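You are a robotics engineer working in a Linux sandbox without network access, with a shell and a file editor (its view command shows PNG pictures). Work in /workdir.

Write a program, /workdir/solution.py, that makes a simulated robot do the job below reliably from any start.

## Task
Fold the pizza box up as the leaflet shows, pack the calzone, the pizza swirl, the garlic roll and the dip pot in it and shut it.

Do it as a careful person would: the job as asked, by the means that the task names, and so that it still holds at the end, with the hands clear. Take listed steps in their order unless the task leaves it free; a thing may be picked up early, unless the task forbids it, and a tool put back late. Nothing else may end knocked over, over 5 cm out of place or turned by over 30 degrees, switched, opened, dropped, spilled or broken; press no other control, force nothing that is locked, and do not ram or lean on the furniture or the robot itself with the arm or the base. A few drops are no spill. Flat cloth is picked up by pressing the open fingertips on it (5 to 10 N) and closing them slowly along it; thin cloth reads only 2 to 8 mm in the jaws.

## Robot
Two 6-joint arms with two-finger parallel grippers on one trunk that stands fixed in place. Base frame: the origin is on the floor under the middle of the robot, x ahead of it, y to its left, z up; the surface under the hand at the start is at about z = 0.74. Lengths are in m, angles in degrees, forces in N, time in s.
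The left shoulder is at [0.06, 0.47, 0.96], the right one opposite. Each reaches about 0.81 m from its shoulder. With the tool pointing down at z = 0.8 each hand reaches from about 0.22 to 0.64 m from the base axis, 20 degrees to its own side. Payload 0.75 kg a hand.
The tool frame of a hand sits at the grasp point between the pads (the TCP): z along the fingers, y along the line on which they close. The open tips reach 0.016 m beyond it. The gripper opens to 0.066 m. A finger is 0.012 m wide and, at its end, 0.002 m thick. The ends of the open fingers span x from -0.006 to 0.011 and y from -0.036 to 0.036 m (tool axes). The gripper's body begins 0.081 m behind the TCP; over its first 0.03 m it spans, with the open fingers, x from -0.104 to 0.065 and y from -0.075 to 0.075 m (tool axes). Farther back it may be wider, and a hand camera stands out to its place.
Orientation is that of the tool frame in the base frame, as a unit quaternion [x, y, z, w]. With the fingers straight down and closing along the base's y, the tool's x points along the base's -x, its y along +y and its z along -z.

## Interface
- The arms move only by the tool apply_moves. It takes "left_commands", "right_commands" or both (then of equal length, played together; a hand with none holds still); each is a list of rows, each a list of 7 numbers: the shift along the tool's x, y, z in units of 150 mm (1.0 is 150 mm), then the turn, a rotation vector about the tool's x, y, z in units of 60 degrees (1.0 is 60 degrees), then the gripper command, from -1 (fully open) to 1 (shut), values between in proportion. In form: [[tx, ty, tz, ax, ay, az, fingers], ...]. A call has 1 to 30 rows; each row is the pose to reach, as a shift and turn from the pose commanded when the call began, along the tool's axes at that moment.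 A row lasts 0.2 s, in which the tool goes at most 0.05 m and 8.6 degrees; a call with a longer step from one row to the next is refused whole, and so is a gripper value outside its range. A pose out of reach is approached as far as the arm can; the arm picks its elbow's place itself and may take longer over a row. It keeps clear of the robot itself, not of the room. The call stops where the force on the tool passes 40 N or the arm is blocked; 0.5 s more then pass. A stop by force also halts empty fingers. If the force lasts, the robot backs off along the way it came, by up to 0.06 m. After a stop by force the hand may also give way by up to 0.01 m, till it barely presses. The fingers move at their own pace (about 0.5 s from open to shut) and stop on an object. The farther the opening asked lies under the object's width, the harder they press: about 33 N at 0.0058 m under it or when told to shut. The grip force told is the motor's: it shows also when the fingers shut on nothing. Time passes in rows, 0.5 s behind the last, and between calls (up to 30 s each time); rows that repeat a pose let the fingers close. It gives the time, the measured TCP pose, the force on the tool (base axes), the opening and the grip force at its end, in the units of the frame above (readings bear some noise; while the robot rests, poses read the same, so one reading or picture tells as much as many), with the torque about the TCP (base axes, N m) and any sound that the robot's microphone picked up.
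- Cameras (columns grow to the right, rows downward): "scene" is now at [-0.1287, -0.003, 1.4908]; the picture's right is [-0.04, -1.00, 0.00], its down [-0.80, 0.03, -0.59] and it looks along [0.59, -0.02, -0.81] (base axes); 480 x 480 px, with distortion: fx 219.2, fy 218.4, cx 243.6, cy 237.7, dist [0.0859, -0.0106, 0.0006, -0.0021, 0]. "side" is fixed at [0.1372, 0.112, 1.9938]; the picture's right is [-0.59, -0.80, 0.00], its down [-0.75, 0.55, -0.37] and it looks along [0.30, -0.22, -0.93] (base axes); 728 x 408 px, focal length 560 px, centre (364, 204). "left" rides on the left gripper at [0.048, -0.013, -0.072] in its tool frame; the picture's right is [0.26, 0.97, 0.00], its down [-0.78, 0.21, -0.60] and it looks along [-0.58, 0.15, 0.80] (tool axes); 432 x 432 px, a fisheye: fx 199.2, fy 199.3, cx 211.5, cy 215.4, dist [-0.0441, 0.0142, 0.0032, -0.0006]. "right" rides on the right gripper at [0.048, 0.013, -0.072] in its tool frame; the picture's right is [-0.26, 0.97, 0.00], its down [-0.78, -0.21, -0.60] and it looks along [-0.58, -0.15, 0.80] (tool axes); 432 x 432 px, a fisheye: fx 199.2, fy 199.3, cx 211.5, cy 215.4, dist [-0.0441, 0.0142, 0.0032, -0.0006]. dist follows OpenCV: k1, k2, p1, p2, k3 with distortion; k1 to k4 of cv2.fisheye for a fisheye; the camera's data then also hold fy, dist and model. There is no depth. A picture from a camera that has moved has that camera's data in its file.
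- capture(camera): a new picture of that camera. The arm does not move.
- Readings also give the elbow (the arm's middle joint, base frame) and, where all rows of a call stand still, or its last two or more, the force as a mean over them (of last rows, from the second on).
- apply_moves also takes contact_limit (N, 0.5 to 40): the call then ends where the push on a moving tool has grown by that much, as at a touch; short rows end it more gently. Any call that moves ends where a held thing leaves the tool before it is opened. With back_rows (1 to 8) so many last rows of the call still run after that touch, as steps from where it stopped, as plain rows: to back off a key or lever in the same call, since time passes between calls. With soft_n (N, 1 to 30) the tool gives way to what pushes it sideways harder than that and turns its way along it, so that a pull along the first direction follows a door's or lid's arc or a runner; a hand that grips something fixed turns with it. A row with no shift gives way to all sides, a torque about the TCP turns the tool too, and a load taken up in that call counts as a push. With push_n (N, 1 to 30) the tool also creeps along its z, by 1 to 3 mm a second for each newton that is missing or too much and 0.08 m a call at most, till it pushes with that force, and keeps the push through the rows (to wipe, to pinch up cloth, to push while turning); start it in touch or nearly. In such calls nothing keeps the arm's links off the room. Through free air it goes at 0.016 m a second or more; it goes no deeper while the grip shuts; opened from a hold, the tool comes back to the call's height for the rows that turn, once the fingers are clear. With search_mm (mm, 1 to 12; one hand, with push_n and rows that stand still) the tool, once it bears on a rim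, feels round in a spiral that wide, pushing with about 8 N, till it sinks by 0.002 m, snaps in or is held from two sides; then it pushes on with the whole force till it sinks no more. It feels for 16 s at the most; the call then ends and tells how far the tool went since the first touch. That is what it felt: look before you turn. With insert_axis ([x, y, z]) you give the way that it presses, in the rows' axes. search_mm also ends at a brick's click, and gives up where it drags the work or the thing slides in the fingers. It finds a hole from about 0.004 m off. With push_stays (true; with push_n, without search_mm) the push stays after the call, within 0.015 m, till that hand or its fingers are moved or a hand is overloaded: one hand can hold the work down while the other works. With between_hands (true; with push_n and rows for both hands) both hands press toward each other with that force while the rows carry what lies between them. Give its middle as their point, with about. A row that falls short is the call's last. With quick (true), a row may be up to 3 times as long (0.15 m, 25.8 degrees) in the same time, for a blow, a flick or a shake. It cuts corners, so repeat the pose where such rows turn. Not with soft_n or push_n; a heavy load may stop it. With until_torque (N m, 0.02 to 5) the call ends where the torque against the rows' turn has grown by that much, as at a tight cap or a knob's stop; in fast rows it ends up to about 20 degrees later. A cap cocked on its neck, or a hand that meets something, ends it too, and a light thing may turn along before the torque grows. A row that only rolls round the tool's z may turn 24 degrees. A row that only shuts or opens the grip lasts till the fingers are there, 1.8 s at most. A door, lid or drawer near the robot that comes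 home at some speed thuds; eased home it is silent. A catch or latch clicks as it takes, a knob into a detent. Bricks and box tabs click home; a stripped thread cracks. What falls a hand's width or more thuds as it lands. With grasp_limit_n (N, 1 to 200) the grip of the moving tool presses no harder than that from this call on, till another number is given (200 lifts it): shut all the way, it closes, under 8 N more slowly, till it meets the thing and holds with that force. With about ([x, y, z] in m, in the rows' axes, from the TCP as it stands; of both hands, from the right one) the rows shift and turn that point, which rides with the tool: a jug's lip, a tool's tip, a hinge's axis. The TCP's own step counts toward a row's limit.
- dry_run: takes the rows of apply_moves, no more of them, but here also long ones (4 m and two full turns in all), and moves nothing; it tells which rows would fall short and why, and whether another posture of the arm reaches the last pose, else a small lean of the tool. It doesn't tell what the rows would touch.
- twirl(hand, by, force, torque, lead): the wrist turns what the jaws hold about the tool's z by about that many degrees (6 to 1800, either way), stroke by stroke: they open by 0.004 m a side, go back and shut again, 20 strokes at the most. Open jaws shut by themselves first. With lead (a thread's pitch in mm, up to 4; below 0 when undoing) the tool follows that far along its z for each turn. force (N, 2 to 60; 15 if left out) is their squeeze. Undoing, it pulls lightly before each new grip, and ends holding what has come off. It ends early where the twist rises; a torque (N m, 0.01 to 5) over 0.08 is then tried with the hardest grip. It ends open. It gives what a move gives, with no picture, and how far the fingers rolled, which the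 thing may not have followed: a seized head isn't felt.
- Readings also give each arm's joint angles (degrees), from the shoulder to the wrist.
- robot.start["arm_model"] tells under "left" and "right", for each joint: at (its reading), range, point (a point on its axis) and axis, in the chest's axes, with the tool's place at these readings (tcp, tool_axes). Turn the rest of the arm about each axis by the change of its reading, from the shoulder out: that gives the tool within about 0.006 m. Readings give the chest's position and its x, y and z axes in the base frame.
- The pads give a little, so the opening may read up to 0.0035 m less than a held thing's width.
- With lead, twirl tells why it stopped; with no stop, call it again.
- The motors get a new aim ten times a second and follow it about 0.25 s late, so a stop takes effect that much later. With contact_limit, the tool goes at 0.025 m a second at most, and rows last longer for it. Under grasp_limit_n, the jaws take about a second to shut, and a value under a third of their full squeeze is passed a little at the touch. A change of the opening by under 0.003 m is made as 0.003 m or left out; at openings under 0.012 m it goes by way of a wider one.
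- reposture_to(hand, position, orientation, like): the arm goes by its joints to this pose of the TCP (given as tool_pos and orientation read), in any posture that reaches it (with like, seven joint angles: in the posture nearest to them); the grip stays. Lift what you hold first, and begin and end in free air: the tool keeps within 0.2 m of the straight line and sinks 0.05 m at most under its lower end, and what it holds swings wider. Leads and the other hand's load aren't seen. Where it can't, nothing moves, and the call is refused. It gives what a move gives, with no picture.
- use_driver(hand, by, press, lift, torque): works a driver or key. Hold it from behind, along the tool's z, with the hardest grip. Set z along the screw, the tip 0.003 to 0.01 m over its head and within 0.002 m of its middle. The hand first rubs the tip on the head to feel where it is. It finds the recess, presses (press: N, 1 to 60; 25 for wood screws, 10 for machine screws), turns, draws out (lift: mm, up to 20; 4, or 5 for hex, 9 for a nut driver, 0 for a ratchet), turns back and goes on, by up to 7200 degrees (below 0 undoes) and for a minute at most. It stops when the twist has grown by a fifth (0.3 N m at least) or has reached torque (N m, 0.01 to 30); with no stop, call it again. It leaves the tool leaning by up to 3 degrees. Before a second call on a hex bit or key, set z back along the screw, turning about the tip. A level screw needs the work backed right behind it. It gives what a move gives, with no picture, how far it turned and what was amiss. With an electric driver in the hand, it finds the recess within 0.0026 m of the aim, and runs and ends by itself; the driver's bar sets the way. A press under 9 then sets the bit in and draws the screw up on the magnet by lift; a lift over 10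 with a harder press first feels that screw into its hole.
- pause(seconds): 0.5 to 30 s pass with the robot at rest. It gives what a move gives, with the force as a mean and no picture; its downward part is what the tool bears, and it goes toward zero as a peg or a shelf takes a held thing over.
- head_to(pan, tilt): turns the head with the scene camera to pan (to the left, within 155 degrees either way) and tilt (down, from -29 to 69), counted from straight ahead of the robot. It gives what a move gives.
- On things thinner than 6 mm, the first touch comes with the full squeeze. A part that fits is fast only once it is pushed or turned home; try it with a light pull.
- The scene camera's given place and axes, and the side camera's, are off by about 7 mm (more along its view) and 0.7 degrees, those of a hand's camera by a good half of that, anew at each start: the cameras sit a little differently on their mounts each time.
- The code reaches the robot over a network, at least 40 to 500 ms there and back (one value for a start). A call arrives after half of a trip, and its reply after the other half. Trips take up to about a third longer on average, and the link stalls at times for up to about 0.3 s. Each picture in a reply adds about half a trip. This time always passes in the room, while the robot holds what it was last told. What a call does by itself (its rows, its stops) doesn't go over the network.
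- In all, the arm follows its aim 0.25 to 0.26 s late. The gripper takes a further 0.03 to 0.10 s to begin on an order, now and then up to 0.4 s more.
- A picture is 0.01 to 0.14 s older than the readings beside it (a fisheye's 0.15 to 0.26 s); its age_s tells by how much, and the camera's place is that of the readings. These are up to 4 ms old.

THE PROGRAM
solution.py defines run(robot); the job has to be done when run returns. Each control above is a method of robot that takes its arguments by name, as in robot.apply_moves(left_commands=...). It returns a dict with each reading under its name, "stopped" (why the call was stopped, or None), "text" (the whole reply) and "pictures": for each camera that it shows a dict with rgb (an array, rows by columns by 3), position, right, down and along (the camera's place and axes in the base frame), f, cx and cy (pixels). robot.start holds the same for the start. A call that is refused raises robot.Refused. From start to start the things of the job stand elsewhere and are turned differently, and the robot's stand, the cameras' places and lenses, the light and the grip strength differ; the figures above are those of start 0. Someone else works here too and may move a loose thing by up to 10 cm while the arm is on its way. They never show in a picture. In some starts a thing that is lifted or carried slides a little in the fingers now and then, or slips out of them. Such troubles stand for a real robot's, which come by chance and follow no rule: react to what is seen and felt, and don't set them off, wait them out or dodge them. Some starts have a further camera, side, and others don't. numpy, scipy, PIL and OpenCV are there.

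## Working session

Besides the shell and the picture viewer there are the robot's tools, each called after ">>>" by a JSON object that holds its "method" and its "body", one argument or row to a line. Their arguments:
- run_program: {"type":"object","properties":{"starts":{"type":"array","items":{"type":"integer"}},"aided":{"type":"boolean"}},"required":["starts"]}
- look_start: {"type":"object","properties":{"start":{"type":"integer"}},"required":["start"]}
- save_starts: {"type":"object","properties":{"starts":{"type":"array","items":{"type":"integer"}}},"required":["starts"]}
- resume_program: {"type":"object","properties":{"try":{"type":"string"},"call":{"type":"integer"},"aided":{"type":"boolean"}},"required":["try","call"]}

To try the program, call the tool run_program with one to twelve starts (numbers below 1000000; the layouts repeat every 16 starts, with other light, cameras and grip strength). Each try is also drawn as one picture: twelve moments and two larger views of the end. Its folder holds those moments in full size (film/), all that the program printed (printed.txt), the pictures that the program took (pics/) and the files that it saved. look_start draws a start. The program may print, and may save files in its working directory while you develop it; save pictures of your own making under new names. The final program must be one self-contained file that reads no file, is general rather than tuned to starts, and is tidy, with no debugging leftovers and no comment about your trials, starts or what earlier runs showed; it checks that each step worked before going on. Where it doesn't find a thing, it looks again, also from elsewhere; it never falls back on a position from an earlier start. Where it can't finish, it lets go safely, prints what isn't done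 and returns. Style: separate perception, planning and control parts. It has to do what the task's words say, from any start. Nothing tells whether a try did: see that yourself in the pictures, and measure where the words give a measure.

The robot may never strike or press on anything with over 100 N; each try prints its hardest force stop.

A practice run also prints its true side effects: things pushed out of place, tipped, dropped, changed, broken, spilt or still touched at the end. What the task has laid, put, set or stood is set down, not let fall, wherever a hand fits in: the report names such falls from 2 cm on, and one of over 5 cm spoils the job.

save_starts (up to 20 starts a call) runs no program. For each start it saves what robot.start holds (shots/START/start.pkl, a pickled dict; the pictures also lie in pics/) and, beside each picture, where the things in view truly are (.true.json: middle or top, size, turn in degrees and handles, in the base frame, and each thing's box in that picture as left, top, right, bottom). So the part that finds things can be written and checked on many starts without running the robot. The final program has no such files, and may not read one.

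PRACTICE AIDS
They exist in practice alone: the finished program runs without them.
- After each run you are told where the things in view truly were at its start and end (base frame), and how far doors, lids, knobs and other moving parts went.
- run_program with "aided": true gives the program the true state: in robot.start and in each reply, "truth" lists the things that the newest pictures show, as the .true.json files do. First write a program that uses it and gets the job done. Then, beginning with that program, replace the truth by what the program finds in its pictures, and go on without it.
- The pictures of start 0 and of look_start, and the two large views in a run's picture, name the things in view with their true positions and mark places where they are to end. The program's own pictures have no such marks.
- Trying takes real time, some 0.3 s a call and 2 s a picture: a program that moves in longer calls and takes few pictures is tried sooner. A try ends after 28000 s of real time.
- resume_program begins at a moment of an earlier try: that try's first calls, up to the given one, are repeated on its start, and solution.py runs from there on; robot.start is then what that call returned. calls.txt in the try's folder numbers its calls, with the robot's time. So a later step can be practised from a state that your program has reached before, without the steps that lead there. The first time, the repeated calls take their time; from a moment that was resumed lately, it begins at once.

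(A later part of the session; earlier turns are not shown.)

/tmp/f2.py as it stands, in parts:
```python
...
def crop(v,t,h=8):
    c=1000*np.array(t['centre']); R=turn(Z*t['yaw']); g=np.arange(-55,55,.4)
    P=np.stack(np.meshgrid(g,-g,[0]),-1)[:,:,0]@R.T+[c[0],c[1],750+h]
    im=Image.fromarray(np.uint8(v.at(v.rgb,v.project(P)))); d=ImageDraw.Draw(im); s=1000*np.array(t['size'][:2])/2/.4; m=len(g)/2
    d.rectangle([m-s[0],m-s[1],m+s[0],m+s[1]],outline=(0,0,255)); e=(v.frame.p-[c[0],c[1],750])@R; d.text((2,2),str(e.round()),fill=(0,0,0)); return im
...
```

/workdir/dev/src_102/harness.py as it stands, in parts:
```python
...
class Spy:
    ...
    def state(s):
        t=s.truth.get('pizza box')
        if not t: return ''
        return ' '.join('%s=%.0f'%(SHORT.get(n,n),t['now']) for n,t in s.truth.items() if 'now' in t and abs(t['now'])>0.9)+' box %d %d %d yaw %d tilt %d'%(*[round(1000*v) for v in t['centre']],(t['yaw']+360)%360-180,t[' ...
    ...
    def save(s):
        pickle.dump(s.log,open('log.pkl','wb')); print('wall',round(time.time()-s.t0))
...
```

>>> {"method": "run_program", "body": {
  "starts": [160,161,162,163,164,165,166,167,168,169]
}}

```text
start 160: the program ran to its end; ended at 1883 s after 988 calls; force stops 0; side effects: none; picture: runs/102_start160/film.png
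truly, at the start (base frame, m): pizza box middle [0.423, -0.202, 0.741], turned -170.0 degrees; calzone middle [0.406, 0.088, 0.762], turned -84.0 degrees; pizza box inside top [0.424, -0.204, 0.743], turned -170.0 degrees; pizza swirl middle [0.486, 0.088, 0.76], turned -50.0 degrees; garlic roll middle [0.566, 0.088, 0.762], turned -90.0 degrees; dip pot middle [0.644, 0.089, 0.762], turned -80.0 degrees; pizza box back wall middle [0.444, -0.321, 0.741], turned to -0.0 degrees (shut 90.0, open 0.0); pizza box right side middle [0.309, -0.221, 0.741], turned to 0.0 degrees (shut 90.0, open 0.0); pizza box left side middle [0.538, -0.183, 0.741], turned to 0.0 degrees (shut 90.0, open 0.0); pizza box right back ear middle [0.33, -0.34, 0.741], turned to 0.0 degrees (shut 90.0, open 0.0); pizza box left back ear middle [0.557, -0.301, 0.741], turned to 0.0 degrees (shut 90.0, open 0.0); pizza box inner wall middle [0.394, -0.03, 0.741], turned to 0.0 degrees (shut 90.0, open 0.0); pizza box front wall middle [0.403, -0.083, 0.741], turned to -0.0 degrees (shut 90.0, open 0.0); pizza box wall top middle [0.399, -0.056, 0.741], turned to -0.0 degrees (shut 90.0, open 0.0); pizza box right front ear middle [0.289, -0.101, 0.741], turned to -0.0 degrees (shut 90.0, open 0.0); pizza box lid middle [0.463, -0.435, 0.741], turned to 0.0 degrees (shut 90.0, open 0.0)
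truly, at the end (base frame, m): pizza box middle [0.357, -0.088, 0.741], turned -176.0 degrees; calzone middle [0.32, -0.065, 0.755], turned -94.0 degrees; pizza box inside top [0.357, -0.089, 0.743], turned -176.0 degrees; pizza swirl middle [0.392, -0.044, 0.753], turned -85.0 degrees; garlic roll middle [0.395, -0.108, 0.755], turned -125.0 degrees; dip pot middle [0.331, -0.136, 0.755], turned -119.0 degrees; folded class t-shirt middle [0.526, 0.273, 0.791], turned -90.0 degrees; folded class t-shirt middle [0.528, 0.28, 0.771], turned -89.0 degrees; folded class t-shirt middle [0.516, 0.274, 0.75], turned -91.0 degrees; pizza box back wall middle [0.365, -0.185, 0.766], turned to 88.0 degrees (shut 90.0, open 0.0); pizza box left back ear middle [0.429, -0.176, 0.766], turned to 90.0 degrees (shut 90.0, open 0.0)
truly, parts that move: pizza box back wall turns from 90 (shut) to 0 (open) degrees: -0 at the start, -1.2 to 90.5 on the way, 88 at the end; pizza box right side turns from 90 (shut) to 0 (open) degrees: 0 at the start, 0 to 145.3 on the way, 89.2 at the end; pizza box left side turns from 90 (shut) to 0 (open) degrees: 0 at the start, 0 to 147.9 on the way, 89.6 at the end; pizza box right back ear turns from 90 (shut) to 0 (open) degrees: 0 at the start, -21.7 to 162 on the way, 90.2 at the end; pizza box left back ear turns from 90 (shut) to 0 (open) degrees: 0 at the start, -27.8 to 167.6 on the way, 90 at the end; pizza box inner wall turns from 90 (shut) to 0 (open) degrees: 0 at the start, 0 to 109.3 on the way, 91.5 at the end; pizza box front wall turns from 90 (shut) to 0 (open) degrees: -0 at the start, -0.6 to 90.6 on the way, 89.4 at the end; pizza box wall top turns from 90 (shut) to 0 (open) degrees: -0 at the start, -0.1 to 98.4 on the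 way, 87.6 at the end
The box is folded, packed and shut.

start 161: the program ran to its end; ended at 1958 s after 989 calls; force stops 0; side effects: none; picture: runs/102_start161/film.png
truly, at the start (base frame, m): pizza box middle [0.437, -0.193, 0.741], turned 173.0 degrees; calzone middle [0.312, 0.108, 0.762], turned -78.0 degrees; pizza box inside top [0.437, -0.194, 0.743], turned 173.0 degrees; pizza swirl middle [0.392, 0.116, 0.76], turned -44.0 degrees; garlic roll middle [0.472, 0.125, 0.762], turned -84.0 degrees; dip pot middle [0.549, 0.134, 0.762], turned -74.0 degrees; pizza box right front ear middle [0.338, -0.057, 0.741], turned to -0.0 degrees (shut 90.0, open 0.0); pizza box right side middle [0.322, -0.179, 0.741], turned to 0.0 degrees (shut 90.0, open 0.0); cooling board middle [0.432, 0.121, 0.745], turned -84.0 degrees; pizza box front wall middle [0.452, -0.073, 0.741], turned to -0.0 degrees (shut 90.0, open 0.0); pizza box wall top middle [0.455, -0.046, 0.741], turned to -0.0 degrees (shut 90.0, open 0.0); pizza box inner wall middle [0.459, -0.019, 0.741], turned to 0.0 degrees (shut 90.0, open 0.0); folded class t-shirt middle [0.426, 0.323, 0.791], turned -90.0 degrees; pizza box right back ear middle [0.308, -0.298, 0.741], turned to 0.0 degrees (shut 90.0, open 0.0); folded class t-shirt middle [0.428, 0.33, 0.771], turned -89.0 degrees; pizza box back wall middle [0.423, -0.313, 0.741], turned to -0.0 degrees (shut 90.0, open 0.0)
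truly, at the end (base frame, m): pizza box middle [0.351, -0.087, 0.741], turned -169.0 degrees; calzone middle [0.309, -0.071, 0.755], turned -69.0 degrees; pizza box inside top [0.351, -0.089, 0.743], turned -169.0 degrees; pizza swirl middle [0.378, -0.041, 0.753], turned -66.0 degrees; garlic roll middle [0.393, -0.111, 0.755], turned -109.0 degrees; dip pot middle [0.331, -0.14, 0.755], turned -103.0 degrees; folded class t-shirt middle [0.426, 0.323, 0.791], turned -90.0 degrees; folded class t-shirt middle [0.428, 0.33, 0.771], turned -89.0 degrees; folded class t-shirt middle [0.416, 0.324, 0.75], turned -91.0 degrees; pizza box back wall middle [0.369, -0.183, 0.766], turned to 87.4 degrees (shut 90.0, open 0.0); pizza box left back ear middle [0.431, -0.167, 0.765], turned to 89.4 degrees (shut 90.0, open 0.0)
truly, parts that move: pizza box right front ear turns from 90 (shut) to 0 (open) degrees: -0 at the start, -68.8 to 162.2 on the way, 89.6 at the end; pizza box right side turns from 90 (shut) to 0 (open) degrees: 0 at the start, 0 to 159.3 on the way, 89.8 at the end; pizza box front wall turns from 90 (shut) to 0 (open) degrees: -0 at the start, -1.1 to 90.7 on the way, 89.4 at the end; pizza box wall top turns from 90 (shut) to 0 (open) degrees: -0 at the start, -0.1 to 98.3 on the way, 93 at the end; pizza box inner wall turns from 90 (shut) to 0 (open) degrees: 0 at the start, 0 to 109.1 on the way, 86.1 at the end; pizza box right back ear turns from 90 (shut) to 0 (open) degrees: 0 at the start, -69.3 to 162.4 on the way, 89.4 at the end; pizza box back wall turns from 90 (shut) to 0 (open) degrees: -0 at the start, -1.8 to 90.5 on the way, 87.4 at the end; pizza box left front ear turns from 90 (shut) to 0 (open) degrees: -0 at the start, -68.9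 to 162.3 on the way, 89.6 at the end
The box is folded, packed and shut.

start 162: the program ran to its end; ended at 1804 s after 1003 calls; force stops 0; side effects: none; picture: runs/102_start162/film.png
truly, at the start (base frame, m): pizza box middle [0.405, -0.221, 0.741], turned -179.0 degrees; calzone middle [0.265, 0.125, 0.762], turned -87.0 degrees; pizza box inside top [0.405, -0.222, 0.743], turned -179.0 degrees; pizza swirl middle [0.345, 0.121, 0.76], turned -53.0 degrees; garlic roll middle [0.425, 0.118, 0.762], turned -93.0 degrees; dip pot middle [0.503, 0.114, 0.762], turned -83.0 degrees; cooling board middle [0.385, 0.119, 0.745], turned -93.0 degrees; pizza box right front ear middle [0.287, -0.101, 0.741], turned to -0.0 degrees (shut 90.0, open 0.0); pizza box right side middle [0.29, -0.224, 0.741], turned to 0.0 degrees (shut 90.0, open 0.0); pizza box front wall middle [0.402, -0.1, 0.741], turned to -0.0 degrees (shut 90.0, open 0.0); pizza box wall top middle [0.402, -0.073, 0.741], turned to -0.0 degrees (shut 90.0, open 0.0); pizza box inner wall middle [0.401, -0.046, 0.741], turned to 0.0 degrees (shut 90.0, open 0.0); folded class t-shirt middle [0.426, 0.323, 0.791], turned -90.0 degrees; folded class t-shirt middle [0.428, 0.33, 0.771], turned -89.0 degrees; pizza box right back ear middle [0.293, -0.344, 0.741], turned to 0.0 degrees (shut 90.0, open 0.0); pizza box left front ear middle [0.518, -0.095, 0.741], turned to -0.0 degrees (shut 90.0, open 0.0)
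truly, at the end (base frame, m): pizza box middle [0.343, -0.078, 0.741], turned -176.0 degrees; calzone middle [0.306, -0.056, 0.755], turned -80.0 degrees; pizza box inside top [0.343, -0.08, 0.743], turned -176.0 degrees; pizza swirl middle [0.377, -0.037, 0.753], turned -78.0 degrees; garlic roll middle [0.383, -0.108, 0.755], turned -135.0 degrees; dip pot middle [0.316, -0.13, 0.755], turned -116.0 degrees; folded class t-shirt middle [0.426, 0.323, 0.791], turned -90.0 degrees; folded class t-shirt middle [0.428, 0.33, 0.771], turned -89.0 degrees; folded class t-shirt middle [0.416, 0.324, 0.75], turned -91.0 degrees; pizza box back wall middle [0.35, -0.175, 0.766], turned to 87.8 degrees (shut 90.0, open 0.0); pizza box right back ear middle [0.285, -0.176, 0.766], turned to 90.0 degrees (shut 90.0, open 0.0); pizza box left back ear middle [0.414, -0.167, 0.766], turned to 89.4 degrees (shut 90.0, open 0.0)
truly, parts that move: pizza box right front ear turns from 90 (shut) to 0 (open) degrees: -0 at the start, -72.3 to 162.2 on the way, 89.6 at the end; pizza box right side turns from 90 (shut) to 0 (open) degrees: 0 at the start, 0 to 160.4 on the way, 89.2 at the end; pizza box front wall turns from 90 (shut) to 0 (open) degrees: -0 at the start, -1 to 90.7 on the way, 89.4 at the end; pizza box wall top turns from 90 (shut) to 0 (open) degrees: -0 at the start, -0.1 to 98.4 on the way, 84.2 at the end; pizza box inner wall turns from 90 (shut) to 0 (open) degrees: 0 at the start, 0 to 109 on the way, 94.9 at the end; pizza box right back ear turns from 90 (shut) to 0 (open) degrees: 0 at the start, -72.8 to 159.8 on the way, 90 at the end; pizza box left front ear turns from 90 (shut) to 0 (open) degrees: -0 at the start, -58.3 to 162 on the way, 89.6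 at the end; pizza box right lid wing turns from 90 (shut) to 0 (open) degrees: 0 at the start, 0 to 146.8 on the way, 87.7 at the end
The box is folded, packed and shut.

start 163: the program ran to its end; ended at 2072 s after 1089 calls; force stops 0; side effects: none; picture: runs/102_start163/film.png
truly, at the start (base frame, m): pizza box middle [0.374, -0.164, 0.741], turned 170.0 degrees; calzone middle [0.332, 0.126, 0.762], turned -81.0 degrees; pizza box inside top [0.374, -0.166, 0.743], turned 170.0 degrees; pizza swirl middle [0.412, 0.13, 0.76], turned -47.0 degrees; garlic roll middle [0.492, 0.135, 0.762], turned -87.0 degrees; dip pot middle [0.57, 0.139, 0.762], turned -77.0 degrees; folded class t-shirt middle [0.426, 0.323, 0.791], turned -90.0 degrees; folded class t-shirt middle [0.428, 0.33, 0.771], turned -89.0 degrees; cooling board middle [0.452, 0.133, 0.745], turned -87.0 degrees; folded class t-shirt middle [0.416, 0.324, 0.75], turned -91.0 degrees; pizza box right side middle [0.26, -0.144, 0.741], turned to 0.0 degrees (shut 90.0, open 0.0); pizza box front wall middle [0.395, -0.045, 0.741], turned to -0.0 degrees (shut 90.0, open 0.0); pizza box right front ear middle [0.281, -0.024, 0.741], turned to -0.0 degrees (shut 90.0, open 0.0); pizza box wall top middle [0.399, -0.018, 0.741], turned to -0.0 degrees (shut 90.0, open 0.0); pizza box inner wall middle [0.404, 0.009, 0.741], turned to 0.0 degrees (shut 90.0, open 0.0); pizza box left side middle [0.488, -0.184, 0.741], turned to 0.0 degrees (shut 90.0, open 0.0)
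truly, at the end (base frame, m): pizza box middle [0.337, -0.074, 0.741], turned -176.0 degrees; calzone middle [0.295, -0.056, 0.755], turned -81.0 degrees; pizza box inside top [0.337, -0.076, 0.743], turned -176.0 degrees; pizza swirl middle [0.368, -0.031, 0.753], turned -79.0 degrees; garlic roll middle [0.374, -0.104, 0.755], turned -119.0 degrees; dip pot middle [0.311, -0.125, 0.755], turned -114.0 degrees; folded class t-shirt middle [0.426, 0.323, 0.791], turned -90.0 degrees; folded class t-shirt middle [0.428, 0.33, 0.771], turned -89.0 degrees; folded class t-shirt middle [0.416, 0.324, 0.75], turned -91.0 degrees; pizza box back wall middle [0.344, -0.171, 0.766], turned to 88.1 degrees (shut 90.0, open 0.0); pizza box right back ear middle [0.279, -0.172, 0.766], turned to 90.0 degrees (shut 90.0, open 0.0); pizza box left back ear middle [0.408, -0.162, 0.766], turned to 90.0 degrees (shut 90.0, open 0.0)
truly, parts that move: pizza box right side turns from 90 (shut) to 0 (open) degrees: 0 at the start, 0 to 156.9 on the way, 89.2 at the end; pizza box front wall turns from 90 (shut) to 0 (open) degrees: -0 at the start, -2.3 to 90.7 on the way, 89.4 at the end; pizza box right front ear turns from 90 (shut) to 0 (open) degrees: -0 at the start, -61.2 to 161.2 on the way, 89.6 at the end; pizza box wall top turns from 90 (shut) to 0 (open) degrees: -0 at the start, -0.1 to 98 on the way, 82.3 at the end; pizza box inner wall turns from 90 (shut) to 0 (open) degrees: 0 at the start, 0 to 109.5 on the way, 96.8 at the end; pizza box left side turns from 90 (shut) to 0 (open) degrees: 0 at the start, 0 to 148.5 on the way, 89.6 at the end; pizza box back wall turns from 90 (shut) to 0 (open) degrees: -0 at the start, -1.5 to 90.5 on the way, 88.1 at the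 end; pizza box left front ear turns from 90 (shut) to 0 (open) degrees: -0 at the start, -29.7 to 163.3 on the way, 89.6 at the end
The box is folded, packed and shut.

start 164: the program ran to its end; ended at 1842 s after 943 calls; force stops 0; side effects: none; picture: runs/102_start164/film.png
truly, at the start (base frame, m): pizza box middle [0.343, -0.15, 0.741], turned 168.0 degrees; calzone middle [0.36, 0.154, 0.762], turned -87.0 degrees; pizza box inside top [0.342, -0.152, 0.743], turned 168.0 degrees; pizza swirl middle [0.44, 0.15, 0.76], turned -53.0 degrees; garlic roll middle [0.52, 0.145, 0.762], turned -93.0 degrees; dip pot middle [0.598, 0.141, 0.762], turned -83.0 degrees; cooling board middle [0.48, 0.147, 0.745], turned -93.0 degrees; folded class t-shirt middle [0.426, 0.373, 0.791], turned -90.0 degrees; folded class t-shirt middle [0.428, 0.38, 0.771], turned -89.0 degrees; pizza box inner wall middle [0.38, 0.021, 0.741], turned to 0.0 degrees (shut 90.0, open 0.0); folded class t-shirt middle [0.416, 0.374, 0.75], turned -91.0 degrees; pizza box right side middle [0.23, -0.126, 0.741], turned to 0.0 degrees (shut 90.0, open 0.0); pizza box front wall middle [0.368, -0.032, 0.741], turned to -0.0 degrees (shut 90.0, open 0.0); pizza box wall top middle [0.374, -0.006, 0.741], turned to -0.0 degrees (shut 90.0, open 0.0); pizza box left side middle [0.456, -0.175, 0.741], turned to 0.0 degrees (shut 90.0, open 0.0); pizza box right front ear middle [0.256, -0.006, 0.741], turned to -0.0 degrees (shut 90.0, open 0.0)
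truly, at the end (base frame, m): pizza box middle [0.345, -0.062, 0.741], turned -175.0 degrees; calzone middle [0.304, -0.042, 0.755], turned -83.0 degrees; pizza box inside top [0.346, -0.064, 0.743], turned -175.0 degrees; pizza swirl middle [0.377, -0.024, 0.753], turned -87.0 degrees; garlic roll middle [0.386, -0.091, 0.755], turned -127.0 degrees; dip pot middle [0.32, -0.115, 0.755], turned -116.0 degrees; folded class t-shirt middle [0.426, 0.373, 0.791], turned -90.0 degrees; folded class t-shirt middle [0.428, 0.38, 0.771], turned -89.0 degrees; folded class t-shirt middle [0.416, 0.374, 0.75], turned -91.0 degrees; pizza box right back ear middle [0.29, -0.161, 0.766], turned to 90.1 degrees (shut 90.0, open 0.0); pizza box back wall middle [0.355, -0.159, 0.766], turned to 88.4 degrees (shut 90.0, open 0.0); pizza box left back ear middle [0.418, -0.149, 0.765], turned to 90.2 degrees (shut 90.0, open 0.0)
truly, parts that move: pizza box inner wall turns from 90 (shut) to 0 (open) degrees: 0 at the start, 0 to 109.5 on the way, 94.5 at the end; pizza box right side turns from 90 (shut) to 0 (open) degrees: 0 at the start, 0 to 157.1 on the way, 89.2 at the end; pizza box front wall turns from 90 (shut) to 0 (open) degrees: -0 at the start, -0.6 to 90.6 on the way, 89.4 at the end; pizza box wall top turns from 90 (shut) to 0 (open) degrees: -0 at the start, -0.1 to 98.1 on the way, 84.7 at the end; pizza box left side turns from 90 (shut) to 0 (open) degrees: 0 at the start, 0 to 154.8 on the way, 89.9 at the end; pizza box right front ear turns from 90 (shut) to 0 (open) degrees: -0 at the start, -62 to 161.7 on the way, 89.6 at the end; pizza box back wall turns from 90 (shut) to 0 (open) degrees: -0 at the start, -1.1 to 90.5 on the way, 88.4 at the end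; pizza box lid flap turns from 90 (shut) to 0 (open) degrees: 0 at the start, -35.3 to 124.5 on the way, 88.2 at the end
The box is folded, packed and shut.

start 165: the program ran to its end; ended at 2019 s after 1071 calls; force stops 0; side effects: none; picture: runs/102_start165/film.png
truly, at the start (base frame, m): pizza box middle [0.423, -0.162, 0.741], turned 179.0 degrees; calzone middle [0.254, 0.104, 0.762], turned -80.0 degrees; pizza box inside top [0.423, -0.163, 0.743], turned 179.0 degrees; pizza swirl middle [0.334, 0.11, 0.76], turned -46.0 degrees; garlic roll middle [0.414, 0.116, 0.762], turned -86.0 degrees; dip pot middle [0.492, 0.122, 0.762], turned -76.0 degrees; cooling board middle [0.374, 0.113, 0.745], turned -86.0 degrees; pizza box right front ear middle [0.309, -0.038, 0.741], turned to -0.0 degrees (shut 90.0, open 0.0); pizza box right side middle [0.307, -0.16, 0.741], turned to 0.0 degrees (shut 90.0, open 0.0); pizza box front wall middle [0.424, -0.041, 0.741], turned to -0.0 degrees (shut 90.0, open 0.0); pizza box wall top middle [0.425, -0.014, 0.741], turned to -0.0 degrees (shut 90.0, open 0.0); pizza box inner wall middle [0.425, 0.013, 0.741], turned to 0.0 degrees (shut 90.0, open 0.0); folded class t-shirt middle [0.426, 0.323, 0.791], turned -90.0 degrees; folded class t-shirt middle [0.428, 0.33, 0.771], turned -89.0 degrees; pizza box right back ear middle [0.306, -0.281, 0.741], turned to 0.0 degrees (shut 90.0, open 0.0); folded class t-shirt middle [0.416, 0.324, 0.75], turned -91.0 degrees
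truly, at the end (base frame, m): pizza box middle [0.341, -0.082, 0.741], turned -172.0 degrees; calzone middle [0.297, -0.066, 0.755], turned -82.0 degrees; pizza box inside top [0.341, -0.084, 0.743], turned -172.0 degrees; pizza swirl middle [0.372, -0.041, 0.753], turned 4.0 degrees; garlic roll middle [0.381, -0.109, 0.755], turned -122.0 degrees; dip pot middle [0.316, -0.136, 0.755], turned -102.0 degrees; folded class t-shirt middle [0.426, 0.323, 0.791], turned -90.0 degrees; folded class t-shirt middle [0.428, 0.33, 0.771], turned -89.0 degrees; folded class t-shirt middle [0.416, 0.324, 0.75], turned -91.0 degrees; pizza box right back ear middle [0.289, -0.183, 0.766], turned to 90.8 degrees (shut 90.0, open 0.0); pizza box back wall middle [0.354, -0.178, 0.766], turned to 88.5 degrees (shut 90.0, open 0.0); pizza box left back ear middle [0.417, -0.165, 0.766], turned to 90.4 degrees (shut 90.0, open 0.0)
truly, parts that move: pizza box right front ear turns from 90 (shut) to 0 (open) degrees: -0 at the start, -70.6 to 160.8 on the way, 89.6 at the end; pizza box right side turns from 90 (shut) to 0 (open) degrees: 0 at the start, 0 to 159.9 on the way, 89.1 at the end; pizza box front wall turns from 90 (shut) to 0 (open) degrees: -0 at the start, -2.6 to 90.7 on the way, 89.4 at the end; pizza box wall top turns from 90 (shut) to 0 (open) degrees: -0 at the start, -0.1 to 98 on the way, 84.9 at the end; pizza box inner wall turns from 90 (shut) to 0 (open) degrees: 0 at the start, 0 to 109.4 on the way, 94.2 at the end; pizza box right back ear turns from 90 (shut) to 0 (open) degrees: 0 at the start, -71 to 165.5 on the way, 90.8 at the end; pizza box lid flap turns from 90 (shut) to 0 (open) degrees: 0 at the start, -36.5 to 129.9 on the way, 88.6 at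 the end; pizza box right lid wing turns from 90 (shut) to 0 (open) degrees: 0 at the start, 0 to 146.1 on the way, 87.6 at the end
The box is folded, packed and shut.

start 166: the program ran to its end; ended at 1978 s after 954 calls; force stops 0; side effects: none; picture: runs/102_start166/film.png
truly, at the start (base frame, m): pizza box middle [0.443, -0.167, 0.741], turned 169.0 degrees; calzone middle [0.344, 0.174, 0.762], turned -82.0 degrees; pizza box inside top [0.442, -0.169, 0.743], turned 169.0 degrees; pizza swirl middle [0.424, 0.176, 0.76], turned -48.0 degrees; garlic roll middle [0.504, 0.179, 0.762], turned -88.0 degrees; dip pot middle [0.582, 0.182, 0.762], turned -78.0 degrees; folded class t-shirt middle [0.526, 0.373, 0.791], turned -90.0 degrees; folded class t-shirt middle [0.528, 0.38, 0.771], turned -89.0 degrees; cooling board middle [0.464, 0.178, 0.745], turned -88.0 degrees; pizza box right side middle [0.329, -0.144, 0.741], turned to 0.0 degrees (shut 90.0, open 0.0); folded class t-shirt middle [0.516, 0.374, 0.75], turned -91.0 degrees; pizza box right front ear middle [0.353, -0.024, 0.741], turned to -0.0 degrees (shut 90.0, open 0.0); pizza box right back ear middle [0.306, -0.262, 0.741], turned to 0.0 degrees (shut 90.0, open 0.0); pizza box front wall middle [0.466, -0.049, 0.741], turned to -0.0 degrees (shut 90.0, open 0.0); pizza box wall top middle [0.472, -0.022, 0.741], turned to -0.0 degrees (shut 90.0, open 0.0); pizza box back wall middle [0.419, -0.285, 0.741], turned to -0.0 degrees (shut 90.0, open 0.0)
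truly, at the end (base frame, m): pizza box middle [0.382, -0.045, 0.741], turned -174.0 degrees; calzone middle [0.341, -0.027, 0.755], turned -78.0 degrees; pizza box inside top [0.382, -0.047, 0.743], turned -174.0 degrees; pizza swirl middle [0.413, -0.002, 0.753], turned -82.0 degrees; garlic roll middle [0.419, -0.074, 0.755], turned -138.0 degrees; dip pot middle [0.355, -0.096, 0.755], turned -118.0 degrees; folded class t-shirt middle [0.526, 0.373, 0.791], turned -90.0 degrees; folded class t-shirt middle [0.528, 0.38, 0.771], turned -89.0 degrees; folded class t-shirt middle [0.516, 0.374, 0.75], turned -91.0 degrees; cooling board middle [0.464, 0.177, 0.745], turned -88.0 degrees; pizza box right back ear middle [0.327, -0.145, 0.766], turned to 90.1 degrees (shut 90.0, open 0.0); pizza box back wall middle [0.392, -0.142, 0.766], turned to 87.7 degrees (shut 90.0, open 0.0)
truly, parts that move: pizza box right side turns from 90 (shut) to 0 (open) degrees: 0 at the start, 0 to 155.7 on the way, 89.3 at the end; pizza box right front ear turns from 90 (shut) to 0 (open) degrees: -0 at the start, -57 to 162.1 on the way, 89.6 at the end; pizza box right back ear turns from 90 (shut) to 0 (open) degrees: 0 at the start, -57.5 to 162.1 on the way, 90.1 at the end; pizza box front wall turns from 90 (shut) to 0 (open) degrees: -0 at the start, -0.5 to 90.7 on the way, 89.5 at the end; pizza box wall top turns from 90 (shut) to 0 (open) degrees: -0 at the start, -0.1 to 97.9 on the way, 81.1 at the end; pizza box back wall turns from 90 (shut) to 0 (open) degrees: -0 at the start, -1.1 to 90.5 on the way, 87.7 at the end; pizza box inner wall turns from 90 (shut) to 0 (open) degrees: 0 at the start, 0 to 109.6 on the way, 97.9 at the end; pizza box left side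 turns from 90 (shut) to 0 (open) degrees: 0 at the start, 0 to 153.9 on the way, 89.8 at the end
The box is folded, packed and shut.

start 167: the program ran to its end; ended at 1986 s after 999 calls; force stops 0; side effects: none; picture: runs/102_start167/film.png
truly, at the start (base frame, m): pizza box middle [0.42, -0.207, 0.741], turned 151.0 degrees; calzone middle [0.326, 0.101, 0.762], turned -80.0 degrees; pizza box inside top [0.419, -0.208, 0.743], turned 151.0 degrees; pizza swirl middle [0.406, 0.107, 0.76], turned -46.0 degrees; garlic roll middle [0.486, 0.113, 0.762], turned -86.0 degrees; dip pot middle [0.564, 0.119, 0.762], turned -76.0 degrees; folded class t-shirt middle [0.476, 0.323, 0.791], turned -90.0 degrees; pizza box right side middle [0.318, -0.152, 0.741], turned to 0.0 degrees (shut 90.0, open 0.0); cooling board middle [0.446, 0.11, 0.745], turned -86.0 degrees; folded class t-shirt middle [0.478, 0.33, 0.771], turned -89.0 degrees; pizza box front wall middle [0.477, -0.101, 0.741], turned to -0.0 degrees (shut 90.0, open 0.0); pizza box right front ear middle [0.377, -0.044, 0.741], turned to -0.0 degrees (shut 90.0, open 0.0); folded class t-shirt middle [0.466, 0.324, 0.75], turned -91.0 degrees; pizza box wall top middle [0.491, -0.077, 0.741], turned to -0.0 degrees (shut 90.0, open 0.0); pizza box back wall middle [0.362, -0.313, 0.741], turned to -0.0 degrees (shut 90.0, open 0.0); pizza box right back ear middle [0.261, -0.257, 0.741], turned to 0.0 degrees (shut 90.0, open 0.0)
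truly, at the end (base frame, m): pizza box middle [0.345, -0.09, 0.741], turned -171.0 degrees; calzone middle [0.304, -0.072, 0.755], turned -80.0 degrees; pizza box inside top [0.346, -0.092, 0.743], turned -171.0 degrees; pizza swirl middle [0.373, -0.046, 0.753], turned -71.0 degrees; garlic roll middle [0.386, -0.11, 0.755], turned -110.0 degrees; dip pot middle [0.324, -0.144, 0.755], turned -107.0 degrees; folded class t-shirt middle [0.476, 0.323, 0.791], turned -90.0 degrees; folded class t-shirt middle [0.478, 0.33, 0.771], turned -89.0 degrees; folded class t-shirt middle [0.466, 0.324, 0.75], turned -91.0 degrees; pizza box right back ear middle [0.296, -0.192, 0.766], turned to 90.0 degrees (shut 90.0, open 0.0); pizza box back wall middle [0.361, -0.186, 0.766], turned to 87.9 degrees (shut 90.0, open 0.0); pizza box left back ear middle [0.424, -0.172, 0.766], turned to 90.0 degrees (shut 90.0, open 0.0)
truly, parts that move: pizza box right side turns from 90 (shut) to 0 (open) degrees: 0 at the start, 0 to 151.7 on the way, 89.6 at the end; pizza box front wall turns from 90 (shut) to 0 (open) degrees: -0 at the start, -1.2 to 90.8 on the way, 89.4 at the end; pizza box right front ear turns from 90 (shut) to 0 (open) degrees: -0 at the start, -42.4 to 162.1 on the way, 89.6 at the end; pizza box wall top turns from 90 (shut) to 0 (open) degrees: -0 at the start, -0.2 to 97.9 on the way, 93 at the end; pizza box back wall turns from 90 (shut) to 0 (open) degrees: -0 at the start, -0.9 to 90.5 on the way, 87.9 at the end; pizza box right back ear turns from 90 (shut) to 0 (open) degrees: 0 at the start, -42.9 to 162.1 on the way, 90 at the end; pizza box left side turns from 90 (shut) to 0 (open) degrees: 0 at the start, 0 to 150.3 on the way, 89.8 at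 the end; pizza box inner wall turns from 90 (shut) to 0 (open) degrees: 0 at the start, 0 to 109.3 on the way, 86.2 at the end
The box is folded, packed and shut.

start 168: the program ran to its end; ended at 1865 s after 1071 calls; force stops 2, the hardest at 43 N; side effects: none; picture: runs/102_start168/film.png
truly, at the start (base frame, m): pizza box middle [0.319, -0.23, 0.741], turned 171.0 degrees; calzone middle [0.284, 0.087, 0.762], turned -88.0 degrees; pizza box inside top [0.319, -0.232, 0.743], turned 171.0 degrees; pizza swirl middle [0.364, 0.082, 0.76], turned -54.0 degrees; garlic roll middle [0.444, 0.077, 0.762], turned -94.0 degrees; dip pot middle [0.522, 0.073, 0.762], turned -84.0 degrees; pizza box leaflet middle [0.599, -0.313, 0.873], turned -93.0 degrees; folded class t-shirt middle [0.376, 0.273, 0.791], turned -90.0 degrees; pizza box left back ear middle [0.413, -0.368, 0.741], turned to 0.0 degrees (shut 90.0, open 0.0); cooling board middle [0.404, 0.08, 0.745], turned -94.0 degrees; folded class t-shirt middle [0.378, 0.28, 0.771], turned -89.0 degrees; pizza box left side middle [0.433, -0.249, 0.741], turned to 0.0 degrees (shut 90.0, open 0.0); folded class t-shirt middle [0.366, 0.274, 0.75], turned -91.0 degrees; pizza box back wall middle [0.299, -0.349, 0.741], turned to -0.0 degrees (shut 90.0, open 0.0); pizza box left lid wing middle [0.384, -0.484, 0.741], turned to 0.0 degrees (shut 90.0, open 0.0); pizza box inner wall middle [0.347, -0.058, 0.741], turned to 0.0 degrees (shut 90.0, open 0.0)
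truly, at the end (base frame, m): pizza box middle [0.334, -0.102, 0.741], turned -172.0 degrees; calzone middle [0.289, -0.081, 0.755], turned -74.0 degrees; pizza box inside top [0.334, -0.103, 0.743], turned -172.0 degrees; pizza swirl middle [0.363, -0.062, 0.753], turned -80.0 degrees; garlic roll middle [0.37, -0.13, 0.755], turned -116.0 degrees; dip pot middle [0.311, -0.156, 0.755], turned -112.0 degrees; folded class t-shirt middle [0.376, 0.273, 0.791], turned -90.0 degrees; folded class t-shirt middle [0.378, 0.28, 0.771], turned -89.0 degrees; folded class t-shirt middle [0.366, 0.274, 0.75], turned -91.0 degrees; pizza box leaflet middle [0.601, -0.313, 0.873], turned -93.0 degrees; pizza box right back ear middle [0.282, -0.203, 0.766], turned to 89.4 degrees (shut 90.0, open 0.0); pizza box back wall middle [0.347, -0.198, 0.766], turned to 88.0 degrees (shut 90.0, open 0.0); pizza box left back ear middle [0.41, -0.186, 0.766], turned to 89.4 degrees (shut 90.0, open 0.0)
truly, parts that move: pizza box left back ear turns from 90 (shut) to 0 (open) degrees: 0 at the start, -24.5 to 162.2 on the way, 89.4 at the end; pizza box left side turns from 90 (shut) to 0 (open) degrees: 0 at the start, 0 to 146.3 on the way, 89.2 at the end; pizza box back wall turns from 90 (shut) to 0 (open) degrees: -0 at the start, -2.1 to 90.5 on the way, 88 at the end; pizza box left lid wing turns from 90 (shut) to 0 (open) degrees: 0 at the start, 0 to 149.5 on the way, 88.1 at the end; pizza box inner wall turns from 90 (shut) to 0 (open) degrees: 0 at the start, 0 to 109.6 on the way, 88.5 at the end; pizza box lid turns from 90 (shut) to 0 (open) degrees: 0 at the start, -0.2 to 92.2 on the way, 92.2 at the end; pizza box left front ear turns from 90 (shut) to 0 (open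) degrees: -0 at the start, -24.1 to 161.7 on the way, 89.6 at the end; pizza box front wall turns from 90 (shut) to 0 (open) degrees: -0 at the start, -4.3 to 90.7 on the way, 89.4 at the end
The box is folded, packed and shut.

start 169: the program ran to its end; ended at 2189 s after 1173 calls; force stops 2, the hardest at 45 N; side effects: none; picture: runs/102_start169/film.png
truly, at the start (base frame, m): pizza box middle [0.403, -0.21, 0.741], turned 172.0 degrees; calzone middle [0.349, 0.12, 0.762], turned -84.0 degrees; pizza box inside top [0.403, -0.211, 0.743], turned 172.0 degrees; pizza swirl middle [0.429, 0.12, 0.76], turned -50.0 degrees; garlic roll middle [0.509, 0.121, 0.762], turned -90.0 degrees; dip pot middle [0.587, 0.122, 0.762], turned -80.0 degrees; pizza box right front ear middle [0.307, -0.072, 0.741], turned to -0.0 degrees (shut 90.0, open 0.0); pizza box right side middle [0.289, -0.193, 0.741], turned to 0.0 degrees (shut 90.0, open 0.0); pizza box front wall middle [0.421, -0.09, 0.741], turned to -0.0 degrees (shut 90.0, open 0.0); pizza box wall top middle [0.425, -0.063, 0.741], turned to -0.0 degrees (shut 90.0, open 0.0); pizza box inner wall middle [0.429, -0.036, 0.741], turned to 0.0 degrees (shut 90.0, open 0.0); pizza box right back ear middle [0.272, -0.312, 0.741], turned to 0.0 degrees (shut 90.0, open 0.0); pizza box back wall middle [0.386, -0.329, 0.741], turned to -0.0 degrees (shut 90.0, open 0.0); pizza box left front ear middle [0.535, -0.105, 0.741], turned to -0.0 degrees (shut 90.0, open 0.0); pizza box left side middle [0.518, -0.226, 0.741], turned to 0.0 degrees (shut 90.0, open 0.0); pizza box left back ear middle [0.5, -0.345, 0.741], turned to 0.0 degrees (shut 90.0, open 0.0)
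truly, at the end (base frame, m): pizza box middle [0.337, -0.083, 0.741], turned -176.0 degrees; calzone middle [0.297, -0.061, 0.755], turned -82.0 degrees; pizza box inside top [0.337, -0.084, 0.743], turned -176.0 degrees; pizza swirl middle [0.371, -0.039, 0.753], turned -82.0 degrees; garlic roll middle [0.377, -0.112, 0.755], turned -123.0 degrees; dip pot middle [0.313, -0.135, 0.755], turned -115.0 degrees; pizza box lid flap middle [0.362, -0.422, 0.757], turned to 51.7 degrees (shut 90.0, open 0.0); folded class t-shirt middle [0.426, 0.323, 0.791], turned -90.0 degrees; folded class t-shirt middle [0.428, 0.33, 0.771], turned -89.0 degrees; pizza box right lid wing middle [0.267, -0.328, 0.764], turned to 87.9 degrees (shut 90.0, open 0.0); folded class t-shirt middle [0.416, 0.324, 0.75], turned -91.0 degrees; pizza box lid middle [0.354, -0.318, 0.745], turned to -10.0 degrees (shut 90.0, open 0.0); pizza box left lid wing middle [0.46, -0.313, 0.745], turned to -0.7 degrees (shut 90.0, open 0.0); pizza box back wall middle [0.346, -0.203, 0.745], turned to 8.1 degrees (shut 90.0, open 0.0); pizza box right back ear middle [0.279, -0.181, 0.766], turned to 89.4 degrees (shut 90.0, open 0.0); pizza box left back ear middle [0.409, -0.171, 0.766], turned to 89.4 degrees (shut 90.0, open 0.0)
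truly, parts that move: pizza box right front ear turns from 90 (shut) to 0 (open) degrees: -0 at the start, -37.9 to 162.7 on the way, 89.6 at the end; pizza box right side turns from 90 (shut) to 0 (open) degrees: 0 at the start, 0 to 150.5 on the way, 89.1 at the end; pizza box front wall turns from 90 (shut) to 0 (open) degrees: -0 at the start, -1.4 to 90.7 on the way, 89.5 at the end; pizza box wall top turns from 90 (shut) to 0 (open) degrees: -0 at the start, -0.1 to 98.1 on the way, 82.1 at the end; pizza box inner wall turns from 90 (shut) to 0 (open) degrees: 0 at the start, 0 to 109.1 on the way, 97 at the end; pizza box right back ear turns from 90 (shut) to 0 (open) degrees: 0 at the start, -38.4 to 160.2 on the way, 89.4 at the end; pizza box back wall turns from 90 (shut) to 0 (open) degrees: -0 at the start, -2.2 to 31.3 on the way, 8.1 at the end; pizza box left front ear turns from 90 (shut) to 0 (open) degrees: -0 at the start, -27.8 to 161.9 on the way, 89.6 at the end
Stopped because the box is not where it was. Not done: shut the lid.
```

View /workdir/runs/102_start169/film.png

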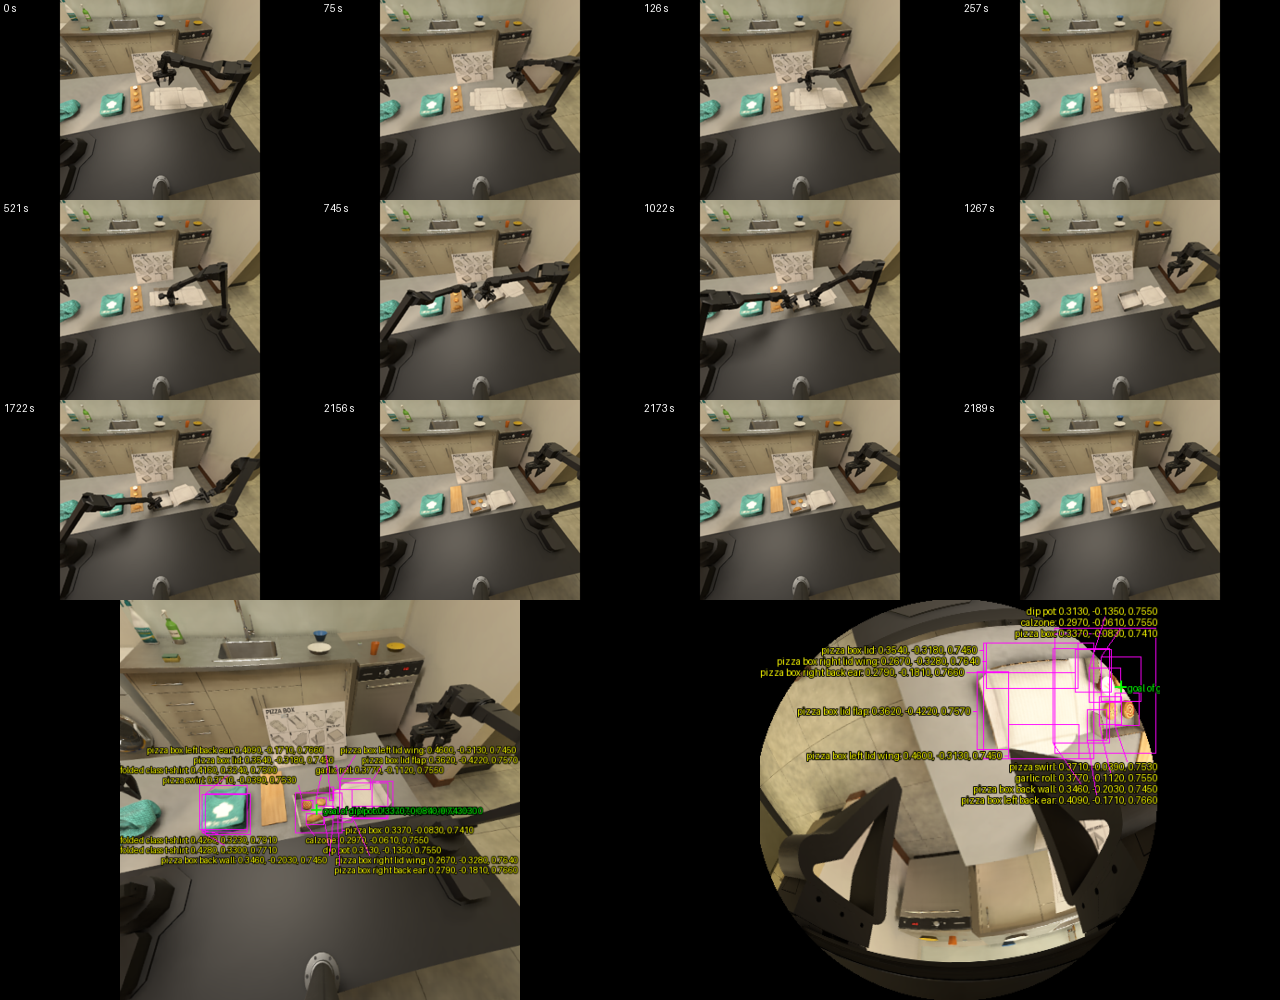

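```bash
cd /workdir; ls runs/102_start169 | head; head -3 runs/102_start169/calls.txt | cut -c1-200; grep -n -i "stop\|click" runs/102_start169/calls.txt | cut -c1-200 | head; echo; grep -n -i "stop" runs/102_start168/calls.txt | cut -c1-200 | head -5
```

```text
calls.txt
film
film.png
pics
printed.txt
solution.py
1 2.0 s apply_moves
2 4.7 s apply_moves
3 5.9 s head_to
```

```bash
cd /workdir/runs/102_start169; awk '$2>1240 && $2<1800 && $4!="apply_moves" && !($4=="pause")' calls.txt | awk '{printf "%s:%s:%s ", $1,$2,substr($4,1,4)}'; echo; ls pics | grep png | awk -F_ '$1>600 && $1<1000' | tr '\n' ' '
```

```text
689:1249.5:capt 702:1270.0:capt 726:1309.0:capt 729:1316.3:capt 732:1319.5:capt 756:1356.3:capt 759:1363.5:capt 762:1370.6:capt 779:1399.3:capt 787:1409.3:capt 807:1453.9:capt 808:1454.1:capt 811:1460.5:capt 827:1487.9:capt 835:1499.9:capt 851:1531.0:capt 859:1543.1:capt 875:1571.7:capt 883:1585.3:capt 899:1645.3:capt 902:1652.8:capt 917:1710.2:capt 934:1780.1:capt 
642_right.png 646_right.png 649_right.png 662_left.png 679_right.png 695_right.png 727_right.png 730_right.png 733_right.png 746_right.png 760_right.png 784_right.png 787_right.png 790_right.png 815_right.png 818_right.png 821_right.png 838_left.png 847_right.png 867_right.png 868_scene.png 871_right.png 887_left.png 895_right.png 912_left.png 920_right.png 936_left.png 944_right.png 961_right.png 964_right.png 979_right.png 997_right.png 
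```

```bash
cd /workdir/runs/102_start169; python - <<'E'
from PIL import Image, ImageDraw
n='821_right 847_right 867_right 868_scene 871_right 895_right 920_right 944_right'.split()
W=Image.new('RGB',(4*340,2*340))
for i,k in enumerate(n):
    im=Image.open(f'pics/{k}.png').convert('RGB')
    if 'scene' in k: im=im.crop((200,140,420,360))
    im=im.resize((340,340)); ImageDraw.Draw(im).text((3,3),k,fill='yellow'); W.paste(im,(340*(i%4),340*(i//4)))
W.save('/tmp/m.png')
E
sed -n '786,812p' calls.txt | tr '\n' ';'
```

```text
786 1409.1 s pause;787 1409.3 s capture;788 1411.3 s apply_moves;789 1412.3 s apply_moves;790 1413.4 s apply_moves;791 1414.9 s apply_moves;792 1416.0 s apply_moves;793 1417.0 s apply_moves;794 1419.1 s apply_moves;795 1421.6 s apply_moves;796 1424.0 s apply_moves;797 1426.5 s apply_moves;798 1429.0 s apply_moves;799 1439.7 s pause;800 1442.3 s apply_moves;801 1444.8 s apply_moves;802 1447.3 s apply_moves;803 1449.2 s apply_moves;804 1450.7 s apply_moves;805 1452.5 s apply_moves;806 1453.7 s pause;807 1453.9 s capture;808 1454.1 s capture;809 1459.2 s apply_moves;810 1460.3 s pause;811 1460.5 s capture;812 1462.1 s apply_moves;
```

View /tmp/m.png

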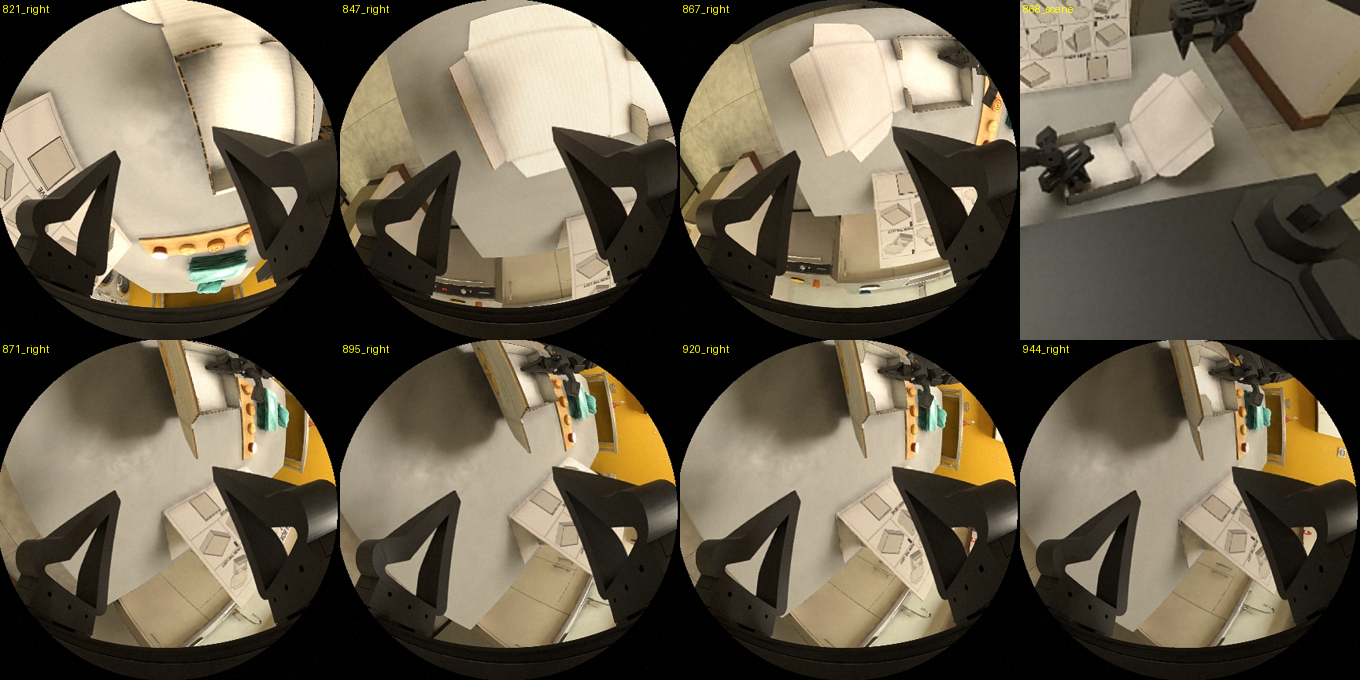

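```bash
cd /workdir; cat > solution.py <<'E'
import sys; sys.path.insert(0,'/workdir/src')
from devjob import *
def run(robot):
    spy=Spy(robot); r=robot.start
    print({k:r[k] for k in r if k.startswith(('left','right')) and 'joint' not in k and 'elbow' not in k})
    for cam in ('scene','left','right'): spy.capture(camera=cam)
    print(spy.state())
E
```

```text
(no output)
```

>>> {"method": "resume_program", "body": {
  "try": "102_start169",
  "call": 797,
  "aided": true
}}

```text
start 169: the program ran to its end; ended at 1427 s after 3 calls; force stops 1, the hardest at 40 N; side effects: pizza box is still touched; pizza box flap is still touched; pizza box roll is still touched; pizza box inner is still touched; picture: runs/103_start169/film.png
truly, at the start (base frame, m): pizza box middle [0.403, -0.21, 0.741], turned 172.0 degrees; calzone middle [0.349, 0.12, 0.762], turned -84.0 degrees; pizza box inside top [0.403, -0.211, 0.743], turned 172.0 degrees; pizza swirl middle [0.429, 0.12, 0.76], turned -50.0 degrees; garlic roll middle [0.509, 0.121, 0.762], turned -90.0 degrees; dip pot middle [0.587, 0.122, 0.762], turned -80.0 degrees; pizza box right front ear middle [0.307, -0.072, 0.741], turned to -0.0 degrees (shut 90.0, open 0.0); pizza box right side middle [0.289, -0.193, 0.741], turned to 0.0 degrees (shut 90.0, open 0.0); pizza box front wall middle [0.421, -0.09, 0.741], turned to -0.0 degrees (shut 90.0, open 0.0); pizza box wall top middle [0.425, -0.063, 0.741], turned to -0.0 degrees (shut 90.0, open 0.0); pizza box inner wall middle [0.429, -0.036, 0.741], turned to 0.0 degrees (shut 90.0, open 0.0); pizza box right back ear middle [0.272, -0.312, 0.741], turned to 0.0 degrees (shut 90.0, open 0.0); pizza box back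 wall middle [0.386, -0.329, 0.741], turned to -0.0 degrees (shut 90.0, open 0.0); pizza box left front ear middle [0.535, -0.105, 0.741], turned to -0.0 degrees (shut 90.0, open 0.0); pizza box left side middle [0.518, -0.226, 0.741], turned to 0.0 degrees (shut 90.0, open 0.0); pizza box left back ear middle [0.5, -0.345, 0.741], turned to 0.0 degrees (shut 90.0, open 0.0)
truly, at the end (base frame, m): pizza box middle [0.353, -0.128, 0.742], turned -168.0 degrees; calzone middle [0.349, 0.12, 0.762], turned -84.0 degrees; pizza box inside top [0.353, -0.129, 0.743], turned -168.0 degrees; pizza swirl middle [0.429, 0.12, 0.76], turned -50.0 degrees; garlic roll middle [0.509, 0.121, 0.762], turned -90.0 degrees; dip pot middle [0.587, 0.122, 0.762], turned -80.0 degrees; pizza box lid flap middle [0.371, -0.216, 0.991], turned to 14.7 degrees (shut 90.0, open 0.0); pizza box right side middle [0.263, -0.146, 0.766], turned to 90.0 degrees (shut 90.0, open 0.0); pizza box inner wall middle [0.335, -0.04, 0.767], turned to 98.1 degrees (shut 90.0, open 0.0); pizza box right front ear middle [0.273, -0.049, 0.766], turned to 89.6 degrees (shut 90.0, open 0.0); pizza box front wall middle [0.333, -0.033, 0.766], turned to 89.5 degrees (shut 90.0, open 0.0); pizza box wall top middle [0.334, -0.036, 0.79], turned to 81.0 degrees (shut 90.0, open 0.0); pizza box left front ear middle [0.395, -0.024, 0.766], turned to 89.6 degrees (shut 90.0, open 0.0); pizza box right back ear middle [0.308, -0.232, 0.766], turned to 89.1 degrees (shut 90.0, open 0.0); pizza box left side middle [0.443, -0.109, 0.766], turned to 89.3 degrees (shut 90.0, open 0.0); pizza box lid middle [0.373, -0.225, 0.881], turned to 9.9 degrees (shut 90.0, open 0.0)
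truly, parts that move: pizza box right front ear turns from 90 (shut) to 0 (open) degrees: -0 at the start, -37.9 to 162.7 on the way, 89.6 at the end; pizza box right side turns from 90 (shut) to 0 (open) degrees: 0 at the start, 0 to 150.5 on the way, 90 at the end; pizza box front wall turns from 90 (shut) to 0 (open) degrees: -0 at the start, -1.4 to 90.7 on the way, 89.5 at the end; pizza box wall top turns from 90 (shut) to 0 (open) degrees: -0 at the start, -0.1 to 98.1 on the way, 81 at the end; pizza box inner wall turns from 90 (shut) to 0 (open) degrees: 0 at the start, 0 to 109.1 on the way, 98.1 at the end; pizza box right back ear turns from 90 (shut) to 0 (open) degrees: 0 at the start, -38.4 to 160.2 on the way, 89.1 at the end; pizza box back wall turns from 90 (shut) to 0 (open) degrees: -0 at the start, -2.2 to 4.7 on the way, 0 at the end; pizza box left front ear turns from 90 (shut) to 0 (open) degrees: -0 at the start, -27.8 to 161.9 on the way, 89.6 at the end
{'left_tool_pos': [0.3118, -0.108, 0.7567], 'left_orientation': [-0.065, 0.942, -0.326, 0.04], 'left_ft_force': [1.9, -1.3, 7.8], 'left_torque': [0.28, 0.2, 0.04], 'left_grip_width': 0.0, 'left_finger_force': 24.7, 'right_tool_pos': [0.3728, -0.2092, 1.0099], 'right_orientation': [-0.026, 0.987, -0.154, 0.035], 'right_ft_force': [-11.2, -9.4, -1.1], 'right_torque': [0.06, 0.06, 0.53], 'right_grip_width': 0.0026, 'right_finger_force': 32.8}
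FL=15 nS=90 IW=98 nFE=90 FW=90 WT=81 fFE=90 nBE=89 fS=89 LID=10 box 353 -128 742 yaw 12 tilt 0
```

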